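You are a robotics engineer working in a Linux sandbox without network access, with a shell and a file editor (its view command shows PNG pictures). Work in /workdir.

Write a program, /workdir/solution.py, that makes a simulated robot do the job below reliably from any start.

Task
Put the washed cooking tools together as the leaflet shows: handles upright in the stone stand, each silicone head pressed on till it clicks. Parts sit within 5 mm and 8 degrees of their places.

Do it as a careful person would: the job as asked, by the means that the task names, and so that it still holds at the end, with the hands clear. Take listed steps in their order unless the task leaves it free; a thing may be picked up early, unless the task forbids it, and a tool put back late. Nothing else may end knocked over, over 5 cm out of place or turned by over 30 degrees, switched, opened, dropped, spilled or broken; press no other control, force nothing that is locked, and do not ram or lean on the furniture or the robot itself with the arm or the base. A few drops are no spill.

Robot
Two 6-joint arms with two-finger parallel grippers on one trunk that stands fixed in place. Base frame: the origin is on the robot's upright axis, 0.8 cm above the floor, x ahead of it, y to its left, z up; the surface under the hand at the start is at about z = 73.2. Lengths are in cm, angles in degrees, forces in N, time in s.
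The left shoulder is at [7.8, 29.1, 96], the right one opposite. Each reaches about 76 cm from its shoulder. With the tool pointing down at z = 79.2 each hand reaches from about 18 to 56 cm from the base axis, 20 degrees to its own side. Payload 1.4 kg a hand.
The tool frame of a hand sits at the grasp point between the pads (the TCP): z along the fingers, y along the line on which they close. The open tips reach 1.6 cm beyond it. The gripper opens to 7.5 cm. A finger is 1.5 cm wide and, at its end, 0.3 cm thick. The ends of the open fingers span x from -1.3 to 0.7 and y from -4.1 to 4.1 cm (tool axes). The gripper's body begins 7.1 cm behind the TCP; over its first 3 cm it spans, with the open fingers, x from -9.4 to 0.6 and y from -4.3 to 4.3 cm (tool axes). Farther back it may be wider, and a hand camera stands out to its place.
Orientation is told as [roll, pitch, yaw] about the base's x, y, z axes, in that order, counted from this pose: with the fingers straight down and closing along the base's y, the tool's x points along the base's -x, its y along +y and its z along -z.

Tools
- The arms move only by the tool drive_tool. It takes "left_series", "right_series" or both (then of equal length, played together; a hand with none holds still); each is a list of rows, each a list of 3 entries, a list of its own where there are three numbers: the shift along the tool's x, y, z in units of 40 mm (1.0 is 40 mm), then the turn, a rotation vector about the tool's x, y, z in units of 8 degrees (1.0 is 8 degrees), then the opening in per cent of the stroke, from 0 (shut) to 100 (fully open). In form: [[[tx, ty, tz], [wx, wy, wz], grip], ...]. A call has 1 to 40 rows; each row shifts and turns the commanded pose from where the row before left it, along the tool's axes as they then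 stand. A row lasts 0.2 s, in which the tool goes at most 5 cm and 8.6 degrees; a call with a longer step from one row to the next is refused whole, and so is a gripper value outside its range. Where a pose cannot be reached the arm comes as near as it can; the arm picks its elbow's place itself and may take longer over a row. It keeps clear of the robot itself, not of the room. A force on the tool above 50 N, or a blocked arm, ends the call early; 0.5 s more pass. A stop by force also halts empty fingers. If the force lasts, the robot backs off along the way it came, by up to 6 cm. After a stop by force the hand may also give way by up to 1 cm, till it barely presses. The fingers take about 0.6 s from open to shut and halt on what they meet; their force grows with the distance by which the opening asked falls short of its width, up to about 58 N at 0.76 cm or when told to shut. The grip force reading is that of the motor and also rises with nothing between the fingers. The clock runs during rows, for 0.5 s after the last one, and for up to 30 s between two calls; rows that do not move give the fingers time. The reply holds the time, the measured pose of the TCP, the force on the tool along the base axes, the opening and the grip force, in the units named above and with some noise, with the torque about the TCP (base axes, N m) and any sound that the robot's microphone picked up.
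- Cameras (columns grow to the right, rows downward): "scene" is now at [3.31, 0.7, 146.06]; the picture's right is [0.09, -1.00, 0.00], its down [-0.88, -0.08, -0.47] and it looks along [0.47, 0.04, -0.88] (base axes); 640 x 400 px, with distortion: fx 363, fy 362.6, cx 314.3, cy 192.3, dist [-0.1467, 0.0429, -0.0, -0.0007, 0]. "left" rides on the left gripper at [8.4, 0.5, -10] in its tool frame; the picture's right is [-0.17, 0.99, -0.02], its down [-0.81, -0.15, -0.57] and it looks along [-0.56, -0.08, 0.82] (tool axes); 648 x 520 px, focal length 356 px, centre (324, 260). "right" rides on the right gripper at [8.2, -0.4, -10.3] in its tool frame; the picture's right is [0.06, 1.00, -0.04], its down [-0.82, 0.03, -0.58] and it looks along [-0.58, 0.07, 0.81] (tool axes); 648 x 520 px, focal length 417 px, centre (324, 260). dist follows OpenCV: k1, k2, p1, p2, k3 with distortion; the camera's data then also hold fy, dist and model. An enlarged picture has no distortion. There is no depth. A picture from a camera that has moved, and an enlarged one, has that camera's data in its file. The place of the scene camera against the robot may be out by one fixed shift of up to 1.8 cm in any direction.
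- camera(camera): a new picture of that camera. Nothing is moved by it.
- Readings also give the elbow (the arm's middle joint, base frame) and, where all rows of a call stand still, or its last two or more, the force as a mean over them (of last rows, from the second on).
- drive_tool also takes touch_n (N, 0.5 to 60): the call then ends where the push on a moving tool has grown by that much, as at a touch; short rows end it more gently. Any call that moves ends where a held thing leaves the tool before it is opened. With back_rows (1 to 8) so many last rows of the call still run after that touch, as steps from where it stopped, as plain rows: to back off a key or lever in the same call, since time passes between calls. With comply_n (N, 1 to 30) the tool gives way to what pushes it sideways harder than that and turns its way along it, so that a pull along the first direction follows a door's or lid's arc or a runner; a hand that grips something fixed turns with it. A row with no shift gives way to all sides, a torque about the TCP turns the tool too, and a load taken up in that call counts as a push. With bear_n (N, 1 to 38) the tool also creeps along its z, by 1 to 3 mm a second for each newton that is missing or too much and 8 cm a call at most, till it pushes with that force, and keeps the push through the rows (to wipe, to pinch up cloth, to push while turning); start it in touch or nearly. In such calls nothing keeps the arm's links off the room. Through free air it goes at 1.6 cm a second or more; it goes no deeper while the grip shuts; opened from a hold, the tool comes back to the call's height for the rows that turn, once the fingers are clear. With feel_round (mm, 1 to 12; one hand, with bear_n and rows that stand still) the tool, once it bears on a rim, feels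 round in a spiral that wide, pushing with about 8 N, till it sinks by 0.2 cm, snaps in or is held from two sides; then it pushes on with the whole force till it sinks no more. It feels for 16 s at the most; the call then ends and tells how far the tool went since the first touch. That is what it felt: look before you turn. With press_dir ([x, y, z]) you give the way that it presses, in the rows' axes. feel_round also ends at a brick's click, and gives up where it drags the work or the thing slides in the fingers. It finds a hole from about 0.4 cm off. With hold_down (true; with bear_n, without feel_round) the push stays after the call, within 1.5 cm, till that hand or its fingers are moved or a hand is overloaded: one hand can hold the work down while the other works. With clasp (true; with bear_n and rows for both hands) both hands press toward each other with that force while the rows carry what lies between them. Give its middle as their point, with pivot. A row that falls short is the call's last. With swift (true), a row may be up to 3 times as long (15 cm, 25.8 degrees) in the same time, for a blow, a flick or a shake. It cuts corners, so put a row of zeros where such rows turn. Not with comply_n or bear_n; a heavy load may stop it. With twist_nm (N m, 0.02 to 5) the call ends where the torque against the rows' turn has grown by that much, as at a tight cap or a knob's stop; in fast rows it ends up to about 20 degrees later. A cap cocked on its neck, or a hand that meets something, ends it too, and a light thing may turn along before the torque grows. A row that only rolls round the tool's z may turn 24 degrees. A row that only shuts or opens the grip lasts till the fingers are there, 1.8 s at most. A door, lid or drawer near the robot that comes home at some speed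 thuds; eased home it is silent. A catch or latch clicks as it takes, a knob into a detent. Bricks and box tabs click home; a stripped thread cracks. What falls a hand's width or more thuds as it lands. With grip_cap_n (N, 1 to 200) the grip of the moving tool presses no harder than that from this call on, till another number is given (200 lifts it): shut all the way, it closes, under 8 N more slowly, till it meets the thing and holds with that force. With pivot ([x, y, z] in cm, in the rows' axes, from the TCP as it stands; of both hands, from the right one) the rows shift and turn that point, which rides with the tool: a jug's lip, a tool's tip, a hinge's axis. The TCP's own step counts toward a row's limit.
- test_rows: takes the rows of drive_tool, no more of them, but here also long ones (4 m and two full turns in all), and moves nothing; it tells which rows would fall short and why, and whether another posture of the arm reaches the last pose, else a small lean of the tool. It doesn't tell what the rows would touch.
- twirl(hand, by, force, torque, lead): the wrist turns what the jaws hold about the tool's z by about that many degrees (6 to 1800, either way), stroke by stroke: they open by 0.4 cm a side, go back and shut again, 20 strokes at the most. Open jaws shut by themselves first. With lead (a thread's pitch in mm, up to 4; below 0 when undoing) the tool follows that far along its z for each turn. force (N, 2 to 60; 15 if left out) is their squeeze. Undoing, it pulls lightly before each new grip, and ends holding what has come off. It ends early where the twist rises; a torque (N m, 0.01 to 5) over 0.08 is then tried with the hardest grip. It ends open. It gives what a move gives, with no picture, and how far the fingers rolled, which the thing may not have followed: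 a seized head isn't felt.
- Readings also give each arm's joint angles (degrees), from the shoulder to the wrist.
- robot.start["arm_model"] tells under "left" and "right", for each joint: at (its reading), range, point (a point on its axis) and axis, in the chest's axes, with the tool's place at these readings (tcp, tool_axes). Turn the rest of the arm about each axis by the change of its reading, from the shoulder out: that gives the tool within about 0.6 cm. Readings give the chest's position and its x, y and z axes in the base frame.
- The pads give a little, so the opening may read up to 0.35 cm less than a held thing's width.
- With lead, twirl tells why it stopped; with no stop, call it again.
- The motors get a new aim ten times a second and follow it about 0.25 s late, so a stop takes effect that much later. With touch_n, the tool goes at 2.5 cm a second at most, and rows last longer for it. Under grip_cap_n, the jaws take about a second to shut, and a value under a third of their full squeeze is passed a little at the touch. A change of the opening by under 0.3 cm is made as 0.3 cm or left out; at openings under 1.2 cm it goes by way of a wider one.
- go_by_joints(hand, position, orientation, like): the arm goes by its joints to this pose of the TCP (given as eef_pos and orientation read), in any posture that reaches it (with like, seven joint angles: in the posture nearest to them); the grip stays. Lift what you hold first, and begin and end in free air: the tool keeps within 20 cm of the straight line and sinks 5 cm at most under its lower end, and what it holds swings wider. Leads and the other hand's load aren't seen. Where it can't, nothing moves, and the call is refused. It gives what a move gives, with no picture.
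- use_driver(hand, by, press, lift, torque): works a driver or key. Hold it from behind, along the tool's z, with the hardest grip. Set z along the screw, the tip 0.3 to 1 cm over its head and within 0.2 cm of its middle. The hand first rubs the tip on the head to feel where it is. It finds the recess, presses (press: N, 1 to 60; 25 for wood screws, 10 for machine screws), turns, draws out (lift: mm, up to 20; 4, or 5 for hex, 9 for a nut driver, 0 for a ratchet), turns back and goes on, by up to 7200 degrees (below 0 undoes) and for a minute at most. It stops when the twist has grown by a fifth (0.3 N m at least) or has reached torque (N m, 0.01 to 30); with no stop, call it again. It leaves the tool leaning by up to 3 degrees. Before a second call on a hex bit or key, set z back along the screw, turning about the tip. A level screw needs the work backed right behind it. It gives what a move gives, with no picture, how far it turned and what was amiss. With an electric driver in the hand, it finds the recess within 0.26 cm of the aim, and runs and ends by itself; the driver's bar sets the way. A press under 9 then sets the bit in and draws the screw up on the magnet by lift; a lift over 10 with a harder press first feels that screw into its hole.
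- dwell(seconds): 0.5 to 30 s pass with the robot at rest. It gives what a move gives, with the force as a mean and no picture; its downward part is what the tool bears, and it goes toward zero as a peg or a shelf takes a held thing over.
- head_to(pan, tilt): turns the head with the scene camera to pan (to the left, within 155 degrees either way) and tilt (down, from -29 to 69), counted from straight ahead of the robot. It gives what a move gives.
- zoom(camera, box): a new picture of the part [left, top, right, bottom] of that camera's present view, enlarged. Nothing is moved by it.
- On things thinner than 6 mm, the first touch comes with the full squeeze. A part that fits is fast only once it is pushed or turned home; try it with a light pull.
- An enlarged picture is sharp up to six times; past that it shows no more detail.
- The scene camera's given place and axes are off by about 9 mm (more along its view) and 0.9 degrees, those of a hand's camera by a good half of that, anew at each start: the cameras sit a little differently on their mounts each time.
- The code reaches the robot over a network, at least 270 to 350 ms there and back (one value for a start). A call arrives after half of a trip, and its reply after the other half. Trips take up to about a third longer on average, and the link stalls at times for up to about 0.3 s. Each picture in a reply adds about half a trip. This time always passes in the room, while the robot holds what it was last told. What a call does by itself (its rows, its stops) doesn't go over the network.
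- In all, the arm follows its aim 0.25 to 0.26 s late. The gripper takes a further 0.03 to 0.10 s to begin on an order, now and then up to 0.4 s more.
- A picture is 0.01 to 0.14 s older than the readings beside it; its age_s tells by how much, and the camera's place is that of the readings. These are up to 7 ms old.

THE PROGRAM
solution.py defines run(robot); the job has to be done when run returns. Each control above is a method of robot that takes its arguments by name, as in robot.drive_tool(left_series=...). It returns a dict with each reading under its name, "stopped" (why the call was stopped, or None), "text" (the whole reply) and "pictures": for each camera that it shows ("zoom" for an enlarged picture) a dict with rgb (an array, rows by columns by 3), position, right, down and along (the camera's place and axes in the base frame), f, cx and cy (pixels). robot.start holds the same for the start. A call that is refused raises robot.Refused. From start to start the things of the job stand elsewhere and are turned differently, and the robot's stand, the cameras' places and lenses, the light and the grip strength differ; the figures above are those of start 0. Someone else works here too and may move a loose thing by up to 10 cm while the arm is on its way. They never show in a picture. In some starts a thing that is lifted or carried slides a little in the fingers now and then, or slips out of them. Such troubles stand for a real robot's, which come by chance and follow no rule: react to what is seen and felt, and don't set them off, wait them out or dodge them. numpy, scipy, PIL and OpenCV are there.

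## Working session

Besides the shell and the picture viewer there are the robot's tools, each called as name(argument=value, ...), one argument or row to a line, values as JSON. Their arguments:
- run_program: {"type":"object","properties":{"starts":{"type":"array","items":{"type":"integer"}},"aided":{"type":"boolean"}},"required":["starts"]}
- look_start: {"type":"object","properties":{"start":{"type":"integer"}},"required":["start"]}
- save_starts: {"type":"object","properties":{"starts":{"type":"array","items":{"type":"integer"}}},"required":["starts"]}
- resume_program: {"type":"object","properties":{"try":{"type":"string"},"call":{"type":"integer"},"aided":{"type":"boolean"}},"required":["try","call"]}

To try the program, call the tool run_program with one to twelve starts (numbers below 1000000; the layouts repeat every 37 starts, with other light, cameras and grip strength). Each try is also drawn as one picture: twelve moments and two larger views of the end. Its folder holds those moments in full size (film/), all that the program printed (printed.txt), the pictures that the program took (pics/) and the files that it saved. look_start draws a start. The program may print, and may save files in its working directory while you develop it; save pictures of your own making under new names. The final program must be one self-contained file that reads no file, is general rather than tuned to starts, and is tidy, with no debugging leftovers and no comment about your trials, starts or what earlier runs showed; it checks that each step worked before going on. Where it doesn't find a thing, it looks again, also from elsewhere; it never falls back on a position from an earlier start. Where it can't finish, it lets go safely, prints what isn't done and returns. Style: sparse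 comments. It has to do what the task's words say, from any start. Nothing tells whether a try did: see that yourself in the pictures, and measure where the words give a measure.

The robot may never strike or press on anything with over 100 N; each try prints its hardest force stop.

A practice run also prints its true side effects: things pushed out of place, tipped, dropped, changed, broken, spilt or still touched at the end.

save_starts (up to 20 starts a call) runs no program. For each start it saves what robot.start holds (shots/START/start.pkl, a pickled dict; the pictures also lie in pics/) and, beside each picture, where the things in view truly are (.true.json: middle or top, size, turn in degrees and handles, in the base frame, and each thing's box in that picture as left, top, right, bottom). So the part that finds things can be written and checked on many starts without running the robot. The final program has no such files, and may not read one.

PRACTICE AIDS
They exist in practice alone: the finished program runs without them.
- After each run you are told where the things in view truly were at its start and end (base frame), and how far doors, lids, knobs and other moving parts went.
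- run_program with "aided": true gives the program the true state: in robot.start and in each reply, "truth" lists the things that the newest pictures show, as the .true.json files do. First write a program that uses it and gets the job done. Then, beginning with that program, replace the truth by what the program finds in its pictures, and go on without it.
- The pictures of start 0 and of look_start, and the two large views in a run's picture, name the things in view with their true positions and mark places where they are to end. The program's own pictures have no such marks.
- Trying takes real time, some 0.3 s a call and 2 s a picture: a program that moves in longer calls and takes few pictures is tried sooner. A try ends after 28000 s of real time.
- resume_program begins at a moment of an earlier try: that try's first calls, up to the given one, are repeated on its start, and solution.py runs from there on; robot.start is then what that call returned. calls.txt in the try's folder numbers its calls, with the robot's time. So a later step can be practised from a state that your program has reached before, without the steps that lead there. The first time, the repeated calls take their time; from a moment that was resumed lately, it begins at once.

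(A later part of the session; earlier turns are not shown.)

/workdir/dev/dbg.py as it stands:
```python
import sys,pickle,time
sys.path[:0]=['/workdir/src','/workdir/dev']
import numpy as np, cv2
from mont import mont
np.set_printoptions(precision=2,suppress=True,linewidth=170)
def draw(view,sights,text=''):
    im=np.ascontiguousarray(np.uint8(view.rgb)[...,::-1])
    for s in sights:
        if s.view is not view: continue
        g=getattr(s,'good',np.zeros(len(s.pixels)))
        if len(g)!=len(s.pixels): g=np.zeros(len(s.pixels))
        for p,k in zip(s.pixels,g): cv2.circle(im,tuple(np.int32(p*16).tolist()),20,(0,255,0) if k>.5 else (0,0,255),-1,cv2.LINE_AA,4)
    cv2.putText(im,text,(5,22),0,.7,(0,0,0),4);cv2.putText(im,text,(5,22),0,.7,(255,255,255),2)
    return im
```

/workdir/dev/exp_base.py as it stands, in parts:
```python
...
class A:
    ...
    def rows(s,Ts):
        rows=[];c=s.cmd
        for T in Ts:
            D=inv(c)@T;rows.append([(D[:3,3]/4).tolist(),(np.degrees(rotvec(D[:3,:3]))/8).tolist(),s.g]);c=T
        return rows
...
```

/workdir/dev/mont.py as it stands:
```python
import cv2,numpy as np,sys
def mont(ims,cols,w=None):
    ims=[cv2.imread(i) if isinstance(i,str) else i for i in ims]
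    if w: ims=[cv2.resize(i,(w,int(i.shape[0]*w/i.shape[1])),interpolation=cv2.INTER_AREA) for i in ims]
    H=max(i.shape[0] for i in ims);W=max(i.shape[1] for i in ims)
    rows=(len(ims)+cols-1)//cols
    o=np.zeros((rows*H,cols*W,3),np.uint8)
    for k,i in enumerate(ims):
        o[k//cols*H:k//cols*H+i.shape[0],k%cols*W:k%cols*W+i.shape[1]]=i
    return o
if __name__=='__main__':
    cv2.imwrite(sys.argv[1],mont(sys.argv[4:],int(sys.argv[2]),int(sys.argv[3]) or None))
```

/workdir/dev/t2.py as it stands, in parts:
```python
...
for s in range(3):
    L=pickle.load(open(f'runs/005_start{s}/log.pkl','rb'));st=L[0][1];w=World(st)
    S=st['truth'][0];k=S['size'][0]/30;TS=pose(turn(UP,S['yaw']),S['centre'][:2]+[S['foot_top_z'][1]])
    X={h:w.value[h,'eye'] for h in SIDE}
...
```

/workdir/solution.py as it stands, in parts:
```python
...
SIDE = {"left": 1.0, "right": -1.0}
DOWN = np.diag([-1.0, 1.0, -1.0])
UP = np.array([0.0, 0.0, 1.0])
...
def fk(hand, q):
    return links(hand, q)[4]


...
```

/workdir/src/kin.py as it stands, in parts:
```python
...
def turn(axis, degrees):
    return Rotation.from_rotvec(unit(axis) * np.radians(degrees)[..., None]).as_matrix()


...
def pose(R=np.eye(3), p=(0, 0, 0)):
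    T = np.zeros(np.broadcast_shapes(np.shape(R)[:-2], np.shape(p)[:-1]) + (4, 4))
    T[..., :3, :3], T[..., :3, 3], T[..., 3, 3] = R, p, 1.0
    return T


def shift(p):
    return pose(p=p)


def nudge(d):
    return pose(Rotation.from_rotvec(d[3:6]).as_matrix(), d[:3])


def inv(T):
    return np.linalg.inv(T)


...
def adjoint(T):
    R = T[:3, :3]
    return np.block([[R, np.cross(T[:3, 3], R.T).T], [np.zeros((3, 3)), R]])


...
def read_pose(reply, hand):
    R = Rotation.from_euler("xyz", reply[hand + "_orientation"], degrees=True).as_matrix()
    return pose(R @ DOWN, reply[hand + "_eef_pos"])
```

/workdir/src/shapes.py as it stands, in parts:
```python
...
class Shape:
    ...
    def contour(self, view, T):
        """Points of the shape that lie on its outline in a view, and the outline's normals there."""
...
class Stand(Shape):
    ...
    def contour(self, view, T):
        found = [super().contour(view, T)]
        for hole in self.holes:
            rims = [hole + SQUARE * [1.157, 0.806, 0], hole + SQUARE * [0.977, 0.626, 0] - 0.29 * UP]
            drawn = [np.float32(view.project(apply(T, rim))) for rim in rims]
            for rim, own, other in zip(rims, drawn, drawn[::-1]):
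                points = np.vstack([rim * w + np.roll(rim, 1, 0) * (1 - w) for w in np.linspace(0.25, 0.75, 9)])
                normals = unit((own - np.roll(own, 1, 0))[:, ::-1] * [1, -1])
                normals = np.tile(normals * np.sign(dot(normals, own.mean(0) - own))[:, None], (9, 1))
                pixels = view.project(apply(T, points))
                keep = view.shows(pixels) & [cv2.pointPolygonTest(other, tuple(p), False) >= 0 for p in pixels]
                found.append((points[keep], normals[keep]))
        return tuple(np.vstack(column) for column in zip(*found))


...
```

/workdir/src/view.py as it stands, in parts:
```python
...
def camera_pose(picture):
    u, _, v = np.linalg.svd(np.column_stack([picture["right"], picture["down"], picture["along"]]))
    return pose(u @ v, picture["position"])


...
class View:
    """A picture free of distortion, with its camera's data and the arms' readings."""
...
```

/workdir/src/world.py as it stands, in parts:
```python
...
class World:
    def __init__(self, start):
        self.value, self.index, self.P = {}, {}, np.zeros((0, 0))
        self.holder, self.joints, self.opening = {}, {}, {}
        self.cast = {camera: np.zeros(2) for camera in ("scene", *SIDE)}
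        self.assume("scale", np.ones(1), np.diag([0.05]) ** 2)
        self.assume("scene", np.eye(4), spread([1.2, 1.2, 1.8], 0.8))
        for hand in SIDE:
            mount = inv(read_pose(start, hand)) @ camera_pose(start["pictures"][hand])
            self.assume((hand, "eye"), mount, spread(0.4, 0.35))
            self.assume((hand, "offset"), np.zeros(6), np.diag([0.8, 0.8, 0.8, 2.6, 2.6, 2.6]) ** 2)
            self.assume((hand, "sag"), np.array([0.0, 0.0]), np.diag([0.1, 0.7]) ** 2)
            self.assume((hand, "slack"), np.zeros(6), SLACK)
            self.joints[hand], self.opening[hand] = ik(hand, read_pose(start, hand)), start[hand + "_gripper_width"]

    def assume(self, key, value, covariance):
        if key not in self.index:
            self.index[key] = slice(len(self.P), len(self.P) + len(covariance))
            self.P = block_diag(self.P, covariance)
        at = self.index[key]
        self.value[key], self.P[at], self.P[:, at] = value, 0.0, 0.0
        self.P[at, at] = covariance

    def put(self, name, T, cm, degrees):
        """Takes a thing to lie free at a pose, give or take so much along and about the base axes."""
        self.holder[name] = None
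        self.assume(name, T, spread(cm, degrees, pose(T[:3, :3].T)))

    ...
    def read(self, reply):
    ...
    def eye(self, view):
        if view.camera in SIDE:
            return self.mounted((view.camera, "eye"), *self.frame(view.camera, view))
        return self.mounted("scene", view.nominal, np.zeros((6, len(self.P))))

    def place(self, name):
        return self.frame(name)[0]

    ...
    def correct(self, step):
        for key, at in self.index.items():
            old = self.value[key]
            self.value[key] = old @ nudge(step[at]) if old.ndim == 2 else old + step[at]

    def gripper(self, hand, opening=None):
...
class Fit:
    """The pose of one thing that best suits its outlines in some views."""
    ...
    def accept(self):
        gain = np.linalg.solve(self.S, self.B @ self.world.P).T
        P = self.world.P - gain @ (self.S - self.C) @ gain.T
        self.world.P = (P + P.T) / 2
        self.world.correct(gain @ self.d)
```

View /workdir/view/a.png

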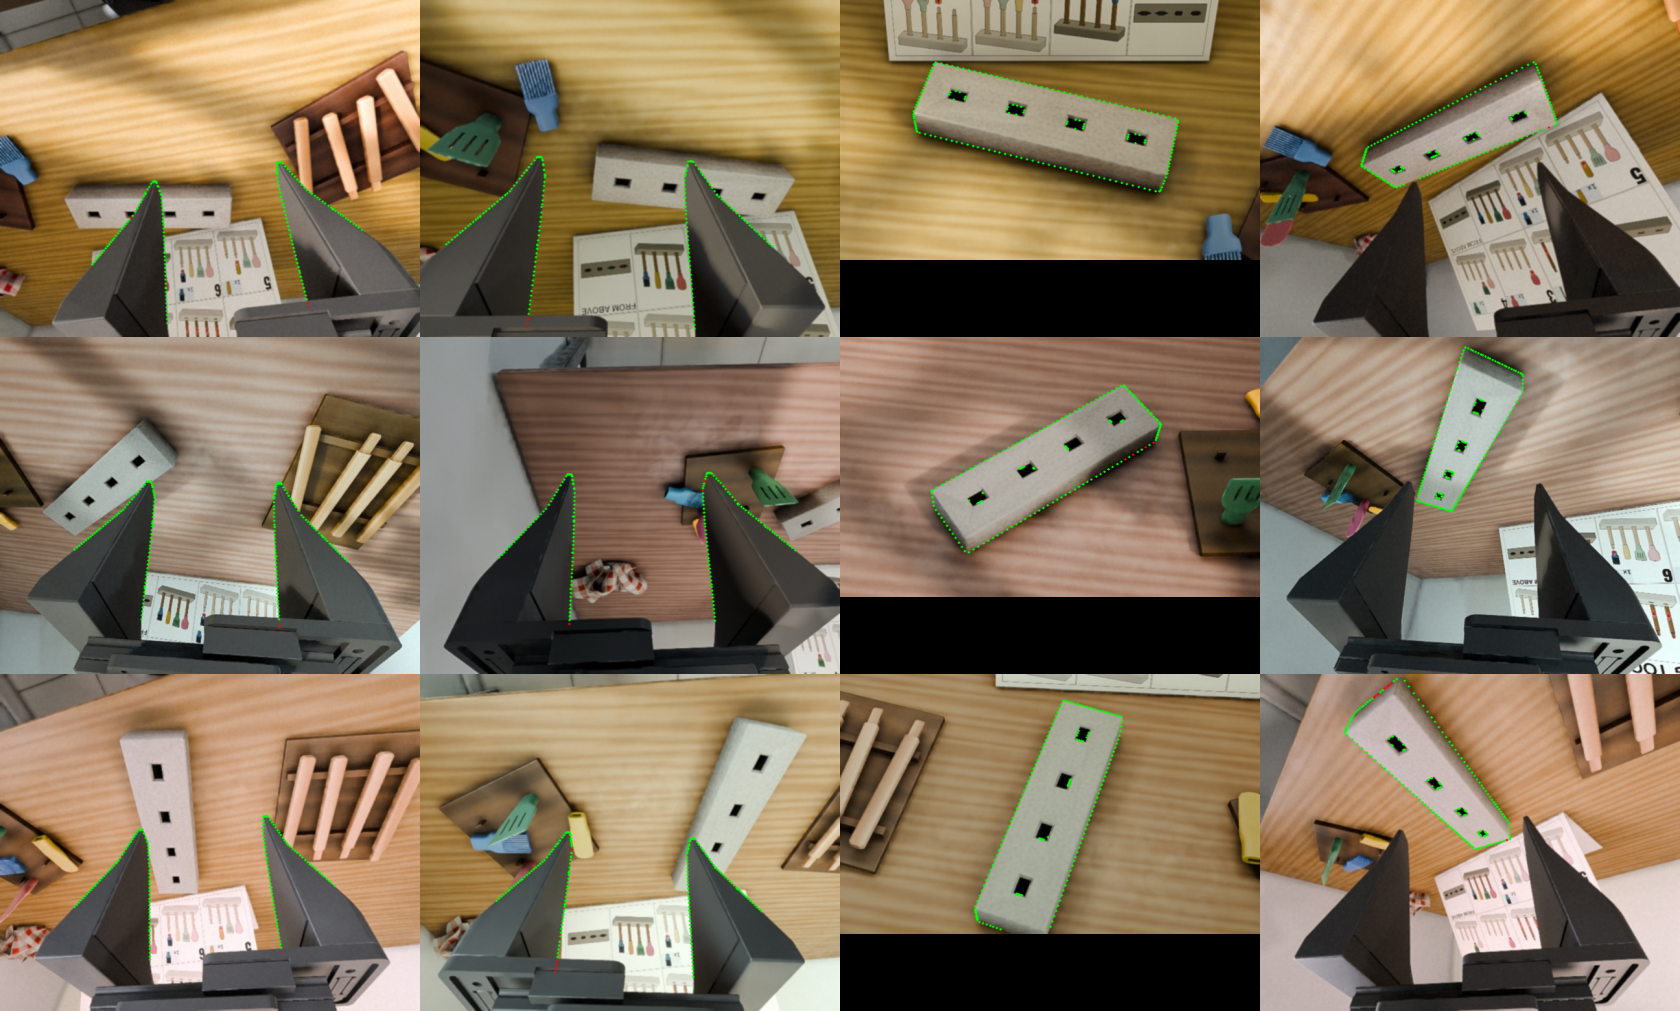

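```bash
cd /workdir && python - <<'E'
import re
p='src/world.py';s=open(p).read()
s=s.replace("""            old = self.value[key]
            self.value[key] = old @ nudge(step[at]) if old.ndim == 2 else old + step[at]
""","""            if self.value[key].ndim == 1:
                self.value[key] = self.value[key] + step[at]
                continue
            self.value[key], A = self.value[key] @ nudge(step[at]), adjoint(inv(nudge(step[at])))
            self.P[at] = A @ self.P[at]
            self.P[:, at] = self.P[:, at] @ A.T
""")
open(p,'w').write(s)
p='src/shapes.py';s=open(p).read()
s=s.replace("found = [super().contour(view, T)]","found = [[rows[::len(rows) // 200 + 1] for rows in super().contour(view, T)]]")
open(p,'w').write(s)
E
python dev/t2.py | grep -v /
```

```text
left 0.98 1.9 [ 0.13 -0.14 -0.21]
right 0.97 0.9 [ 0.18 -0.12 -0.01]
k 1.028145347086774 1.0266666666666666 stand [ 0.09 -0.02  0.31] [0.16 0.13 0.2  0.   0.   0.  ]
left [-0.31 -0.75 -0.39 -0.08 -1.26 -1.93] [0.18 0.47 0.47 0.42 0.13 0.3 ] [0.06 0.05] [0.03 0.32] [ 0.12 -0.18 -0.21]
right [-0.78 -0.46  0.32  0.68 -0.7   4.11] [0.19 0.46 0.47 0.42 0.14 0.31] [0.02 0.02] [0.03 0.34] [ 0.2  -0.13 -0.  ]
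left 0.98 0.4 [-0.11 -0.04  0.08]
right 0.98 3.4 [-0.04  0.02  0.73]
k 0.9314942439129036 0.9266666666666666 stand [-0.12 -0.01  0.15] [0.14 0.15 0.22 0.   0.   0.  ]
left [-1.44 -0.18  0.14  0.81 -2.72  0.38] [0.19 0.46 0.5  0.46 0.15 0.3 ] [0.04 0.14] [0.03 0.28] [-0.15 -0.06  0.1 ]
right [ 0.03 -0.22 -0.03  0.5   0.58  0.03] [0.19 0.49 0.5  0.45 0.13 0.33] [0.03 0.08] [0.03 0.28] [-0.03  0.    0.71]
left 0.99 1.5 [ 0.17 -0.18  0.36]
right 0.97 6.4 [ 0.68 -0.21 -0.3 ]
k 1.0132227159912968 1.01 stand [0.48 1.4  0.19] [0.12 0.14 0.19 0.   0.   0.  ]
left [-2.65 -0.72  0.53  0.51 -1.54 -2.77] [0.21 0.43 0.45 0.44 0.14 0.32] [0.02 0.01] [0.04 0.29] [ 0.21 -0.21  0.38]
right [ 1.28 -0.71 -0.21 -3.65 -1.59  1.74] [0.17 0.47 0.5  0.42 0.14 0.31] [0.04 0.21] [0.03 0.27] [ 0.67 -0.24 -0.3 ]
```

```bash
cd /workdir && cat > dev/t3.py <<'E'
from dbg import *
from world import *
import world
f0=World.frame
def frame(self,name,view=None):
    T,J=f0(self,name,view)
    if name in SIDE and (name,'base') in self.value:
        T=shift(self.value[name,'base'])@T;J[:3,self.index[name,'base']]=np.eye(3)
    return T,J
World.frame=frame
for s in range(3):
  L=pickle.load(open(f'runs/005_start{s}/log.pkl','rb'))
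  for mode in ['fix','fix wide','fix base','wide']:
    st=L[0][1];w=World(st)
    S=st['truth'][0];k=S['size'][0]/30;TS=pose(turn(UP,S['yaw']),S['centre'][:2]+[S['foot_top_z'][1]])
    X={h:w.value[h,'eye'] for h in SIDE}
    for h in SIDE:
        if 'wide' in mode: w.assume((h,'offset'),np.zeros(6),np.eye(6)*9)
        if 'base' in mode: w.assume((h,'base'),np.zeros(3),np.eye(3))
        v=View(st['pictures'][h],h,w);f=Fit(w,[v],h);f.accept()
    if 'fix' in mode: w.put('stand',TS,.04,[0.05,0.05,.3])
    else: w.put('stand',TS,2,[0.05,0.05,3])
    nll=0;E={h:[] for h in SIDE}
    for tag,r in L:
        if tag not in('cal','stand'):continue
        cam,p=list(r['pictures'].items())[0]
        if cam=='zoom':cam='scene'
        else:
            T=camera_pose(p)@inv(X[cam]);st=dict(st);st[cam+'_eef_pos']=T[:3,3];st[cam+'_orientation']=Rotation.from_matrix(T[:3,:3]@DOWN).as_euler('xyz',degrees=True)
        for h in SIDE:
            if h!=cam: st[h+'_eef_pos']=[24,42*SIDE[h],99];st[h+'_orientation']=[0,0,0]
        w.read(st)
        v=View(p,cam,w);f=Fit(w,[v],'stand');nll+=f.surprise+np.linalg.slogdet(f.S)[1]-np.linalg.slogdet(f.C)[1];f.accept()
        if cam in SIDE:E[cam].append((w.place(cam)-fk(cam,w.joints[cam]))[:3,3])
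    print(s,mode,'nll %.1f k %.3f'%(nll,w.scale/k),'stand',w.value['stand'][:3,3]-TS[:3,3])
    for h in SIDE: print('    ',h,w.value[h,'offset'],w.value[h,'sag'],w.value.get((h,'base'),''),'tcp err',np.mean(E[h][5:],0))
E
python dev/t3.py
```

```text
0 fix nll 695.9 k 1.001 stand [ 0.02 -0.    0.01]
     left [-0.3  -0.79  0.18 -0.58 -1.29 -1.91] [0.07 0.05]  tcp err [-0.03 -0.06 -0.22]
     right [-0.74 -0.5   0.88  0.19 -0.72  4.17] [0.02 0.01]  tcp err [-0.3  -0.34 -0.31]Traceback (most recent call last):
  File "/workdir/dev/t3.py", line 20, in <module>
    v=View(st['pictures'][h],h,w);f=Fit(w,[v],h);f.accept()
                                                 ~~~~~~~~^^
  File "/workdir/src/world.py", line 250, in accept
    gain = np.linalg.solve(self.S, self.B @ self.world.P).T
                           ^^^^^^
AttributeError: 'Fit' object has no attribute 'S'
```

```bash
cd /workdir && sed -i 's/st=L\[0\]\[1\];w=World/st=dict(L[0][1]);w=World/' dev/t3.py && python dev/t3.py
```

```text
0 fix nll 695.9 k 1.001 stand [ 0.02 -0.    0.01]
     left [-0.3  -0.79  0.18 -0.58 -1.29 -1.91] [0.07 0.05]  tcp err [-0.03 -0.06 -0.22]
     right [-0.74 -0.5   0.88  0.19 -0.72  4.17] [0.02 0.01]  tcp err [-0.3  -0.34 -0.31]
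0 fix wide nll 710.8 k 1.002 stand [ 0.01 -0.    0.01]
     left [-0.28 -1.02  0.31 -0.69 -1.27 -1.92] [0.08 0.04]  tcp err [-0.06 -0.04 -0.23]
     right [-0.72 -0.75  1.1   0.04 -0.7   4.2 ] [0.03 0.02]  tcp err [-0.35 -0.36 -0.31]
0 fix base nll 715.8 k 1.002 stand [ 0.  0. -0.]
     left [-0.17 -0.38 -0.11 -0.5  -1.25 -1.81] [ 0.05 -0.02] [-0.1   0.17 -0.01] tcp err [-0.07 -0.01 -0.2 ]
     right [-0.63 -0.55  0.05  0.93 -0.67  4.26] [0.02 0.07] [-0.03 -0.08 -0.44] tcp err [-0.35 -0.36 -0.34]
0 wide nll 730.4 k 1.002 stand [ 0.04 -0.06  0.35]
     left [-0.24 -0.96 -0.45 -0.03 -1.25 -1.93] [0.08 0.08]  tcp err [ 0.04 -0.1  -0.22]
     right [-0.79 -0.82  0.46  0.64 -0.69  4.17] [0.03 0.08]  tcp err [-0.33 -0.4  -0.03]
1 fix nll 674.5 k 1.006 stand [-0.01 -0.    0.  ]
     left [-1.51 -0.02  0.21  0.59 -2.7   0.27] [0.04 0.13]  tcp err [-0.14  0.59 -0.36]
     right [-0.04  0.01  0.04  0.31  0.57 -0.02] [0.02 0.07]  tcp err [-0.05 -0.26 -0.19]
1 fix wide nll 687.2 k 1.006 stand [-0.01  0.    0.  ]
     left [-1.53 -0.03  0.27  0.56 -2.71  0.27] [0.04 0.13]  tcp err [-0.16  0.61 -0.34]
     right [-0.04  0.01  0.07  0.29  0.57 -0.03] [0.02 0.06]  tcp err [-0.05 -0.26 -0.19]
1 fix base nll 689.4 k 1.006 stand [ 0. -0. -0.]
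     left [-1.07 -0.23  0.1   0.86 -2.72  0.49] [0.04 0.14] [ 0.32  0.28 -0.17] tcp err [-0.1   0.67 -0.35]
     right [-0.13  0.03  0.03  0.31  0.59  0.12] [0.02 0.06] [-0.06  0.08 -0.02] tcp err [-0.09 -0.23 -0.21]
1 wide nll 705.2 k 1.006 stand [-0.1   0.05  0.09]
     left [-1.52 -0.3   0.34  0.64 -2.72  0.37] [0.05 0.14]  tcp err [-0.28  0.42 -0.38]
     right [ 0.07 -0.11  0.02  0.39  0.57 -0.  ] [0.02 0.06]  tcp err [-0.08 -0.19 -0.12]
2 fix nll 770.4 k 0.998 stand [0.05 0.09 0.02]
     left [-0.95  0.43  0.39  0.06 -1.71 -2.49] [-0.02 -0.34]  tcp err [-0.12  0.28 -0.05]
     right [ 0.97 -3.63  1.71 -4.29 -1.22  2.61] [0.18 0.72]  tcp err [-0.48  1.09  0.33]
2 fix wide nll 768.8 k 0.999 stand [0.03 0.07 0.01]
     left [-0.92  0.4   0.49  0.03 -1.7  -2.55] [-0.02 -0.32]  tcp err [-0.12  0.29 -0.04]
     right [ 0.94 -4.74  2.66 -5.05 -1.25  2.73] [0.23 0.71]  tcp err [-0.64  0.93  0.25]
2 fix base nll 695.3 k 1.004 stand [ 0.  0. -0.]
     left [-0.46 -1.    0.55  0.59 -1.57 -2.71] [0.04 0.08] [ 0.47 -0.01 -0.23] tcp err [ 0.    0.3  -0.19]
     right [-0.83 -0.32 -0.33 -3.75 -1.6   1.78] [0.02 0.13] [-1.97 -0.13 -0.1 ] tcp err [-0.86  0.82  0.38]
2 wide nll 715.3 k 1.003 stand [0.41 1.53 0.16]
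     left [-2.8  -1.23  0.84  0.34 -1.57 -2.79] [0.05 0.12]  tcp err [-0.58  0.2  -0.18]
     right [ 1.45 -0.72 -0.22 -3.74 -1.57  1.79] [0.04 0.21]  tcp err [-0.08  2.02  0.57]
```

```bash
cd /workdir && python - <<'E'
p='dev/t3.py';s=open(p).read()
s=s.replace("['fix','fix wide','fix base','wide']","['fix base','fix tool','fix base tool']")
s=s.replace("    return T,J\n","    if name in SIDE and (name,'tool') in self.value:\n        T=T@shift(self.value[name,'tool']);J[:3,self.index[name,'tool']]=T[:3,:3]\n    return T,J\n")
s=s.replace("        if 'base' in mode","        if 'tool' in mode: w.assume((h,'tool'),np.zeros(3),np.eye(3))\n        if 'base' in mode")
s=s.replace("    for h in SIDE: print(","    w.read(L[0][1])\n    for h in SIDE: print(").replace("'tcp err',np.mean(E[h][5:],0)","w.value.get((h,'tool'),''),'tcp err',(w.place(h)-fk(h,w.joints[h]))[:3,3]")
open(p,'w').write(s)
E
python dev/t3.py
```

```text
0 fix base nll 715.8 k 1.002 stand [ 0.  0. -0.]
     left [-0.17 -0.38 -0.11 -0.5  -1.25 -1.81] [ 0.05 -0.02] [-0.1   0.17 -0.01]  tcp err [-0.08 -0.01 -0.03]
     right [-0.63 -0.55  0.05  0.93 -0.67  4.26] [0.02 0.07] [-0.03 -0.08 -0.44]  tcp err [-0.32 -0.11 -0.19]
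0 fix tool nll 727.2 k 1.002 stand [0.02 0.   0.01]
     left [-0.31 -0.71  0.16 -0.61 -1.3  -1.97] [0.07 0.02]  [ 0.05 -0.02 -0.06] tcp err [-0.1  -0.09  0.02]
     right [-0.73 -0.64  0.75  0.3  -0.71  4.2 ] [0.03 0.17]  [ 0.   -0.01  0.11] tcp err [-0.29 -0.09 -0.15]
0 fix base tool nll 744.3 k 1.002 stand [ 0.  0. -0.]
     left [-0.22 -0.22 -0.23 -0.54 -1.25 -1.87] [0.05 0.08] [-0.18  0.18  0.1 ] [ 0.05 -0.03  0.07] tcp err [-0.13 -0.03  0.  ]
     right [-0.66 -0.58  0.01  0.97 -0.68  4.22] [0.02 0.07] [-0.04 -0.06 -0.46] [-0.01  0.01 -0.02] tcp err [-0.32 -0.1  -0.17]
1 fix base nll 689.4 k 1.006 stand [ 0. -0. -0.]
     left [-1.07 -0.23  0.1   0.86 -2.72  0.49] [0.04 0.14] [ 0.32  0.28 -0.17]  tcp err [-0.18  0.14 -0.16]
     right [-0.13  0.03  0.03  0.31  0.59  0.12] [0.02 0.06] [-0.06  0.08 -0.02]  tcp err [-0.33 -0.03 -0.07]
1 fix tool nll 699.9 k 1.007 stand [-0.   -0.01  0.  ]
     left [-1.51 -0.22  0.17  0.7  -2.69  0.29] [0.04 0.28]  [-0.04 -0.01  0.13] tcp err [-0.34  0.07 -0.16]
     right [-0.03  0.11  0.29  0.06  0.58  0.01] [ 0.02 -0.03]  [ 0.06 -0.07 -0.17] tcp err [-0.28 -0.16 -0.02]
1 fix base tool nll 713.4 k 1.006 stand [ 0. -0. -0.]
     left [-1.09 -0.19  0.08  0.79 -2.72  0.47] [0.04 0.25] [ 0.24  0.33 -0.04] [-0.06 -0.02  0.14] tcp err [-0.17  0.17 -0.17]
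     right [-0.19 -0.1   0.14  0.35  0.6   0.1 ] [ 0.02 -0.13] [-0.    0.19 -0.3 ] [ 0.06 -0.06 -0.31] tcp err [-0.4   0.03 -0.04]
2 fix base nll 695.3 k 1.004 stand [ 0.  0. -0.]
     left [-0.46 -1.    0.55  0.59 -1.57 -2.71] [0.04 0.08] [ 0.47 -0.01 -0.23]  tcp err [-0.13  0.25 -0.06]
     right [-0.83 -0.32 -0.33 -3.75 -1.6   1.78] [0.02 0.13] [-1.97 -0.13 -0.1 ]  tcp err [-0.53  0.92 -0.05]
2 fix tool nll 772.8 k 0.996 stand [0.06 0.05 0.02]
     left [-0.89 -0.23 -0.36  1.03 -1.66 -2.32] [-0.01  0.46]  [-0.16  0.01  0.76] tcp err [-0.08  0.22 -0.35]
     right [ 0.82 -2.88  2.36 -4.83 -1.33  2.34] [0.15 0.07]  [ 0.04  0.08 -0.44] tcp err [ 0.05  1.33 -0.  ]
2 fix base tool nll 719.4 k 1.004 stand [ 0. -0. -0.]
     left [-0.36 -0.73  0.35  0.48 -1.59 -2.56] [0.03 0.44] [0.32 0.17 0.13] [-0.04  0.03  0.41] tcp err [-0.14  0.31 -0.11]
     right [-0.84 -0.28 -0.31 -3.7  -1.61  1.71] [0.02 0.03] [-1.93 -0.09 -0.16] [ 0.03  0.05 -0.09] tcp err [-0.53  0.98 -0.04]
```

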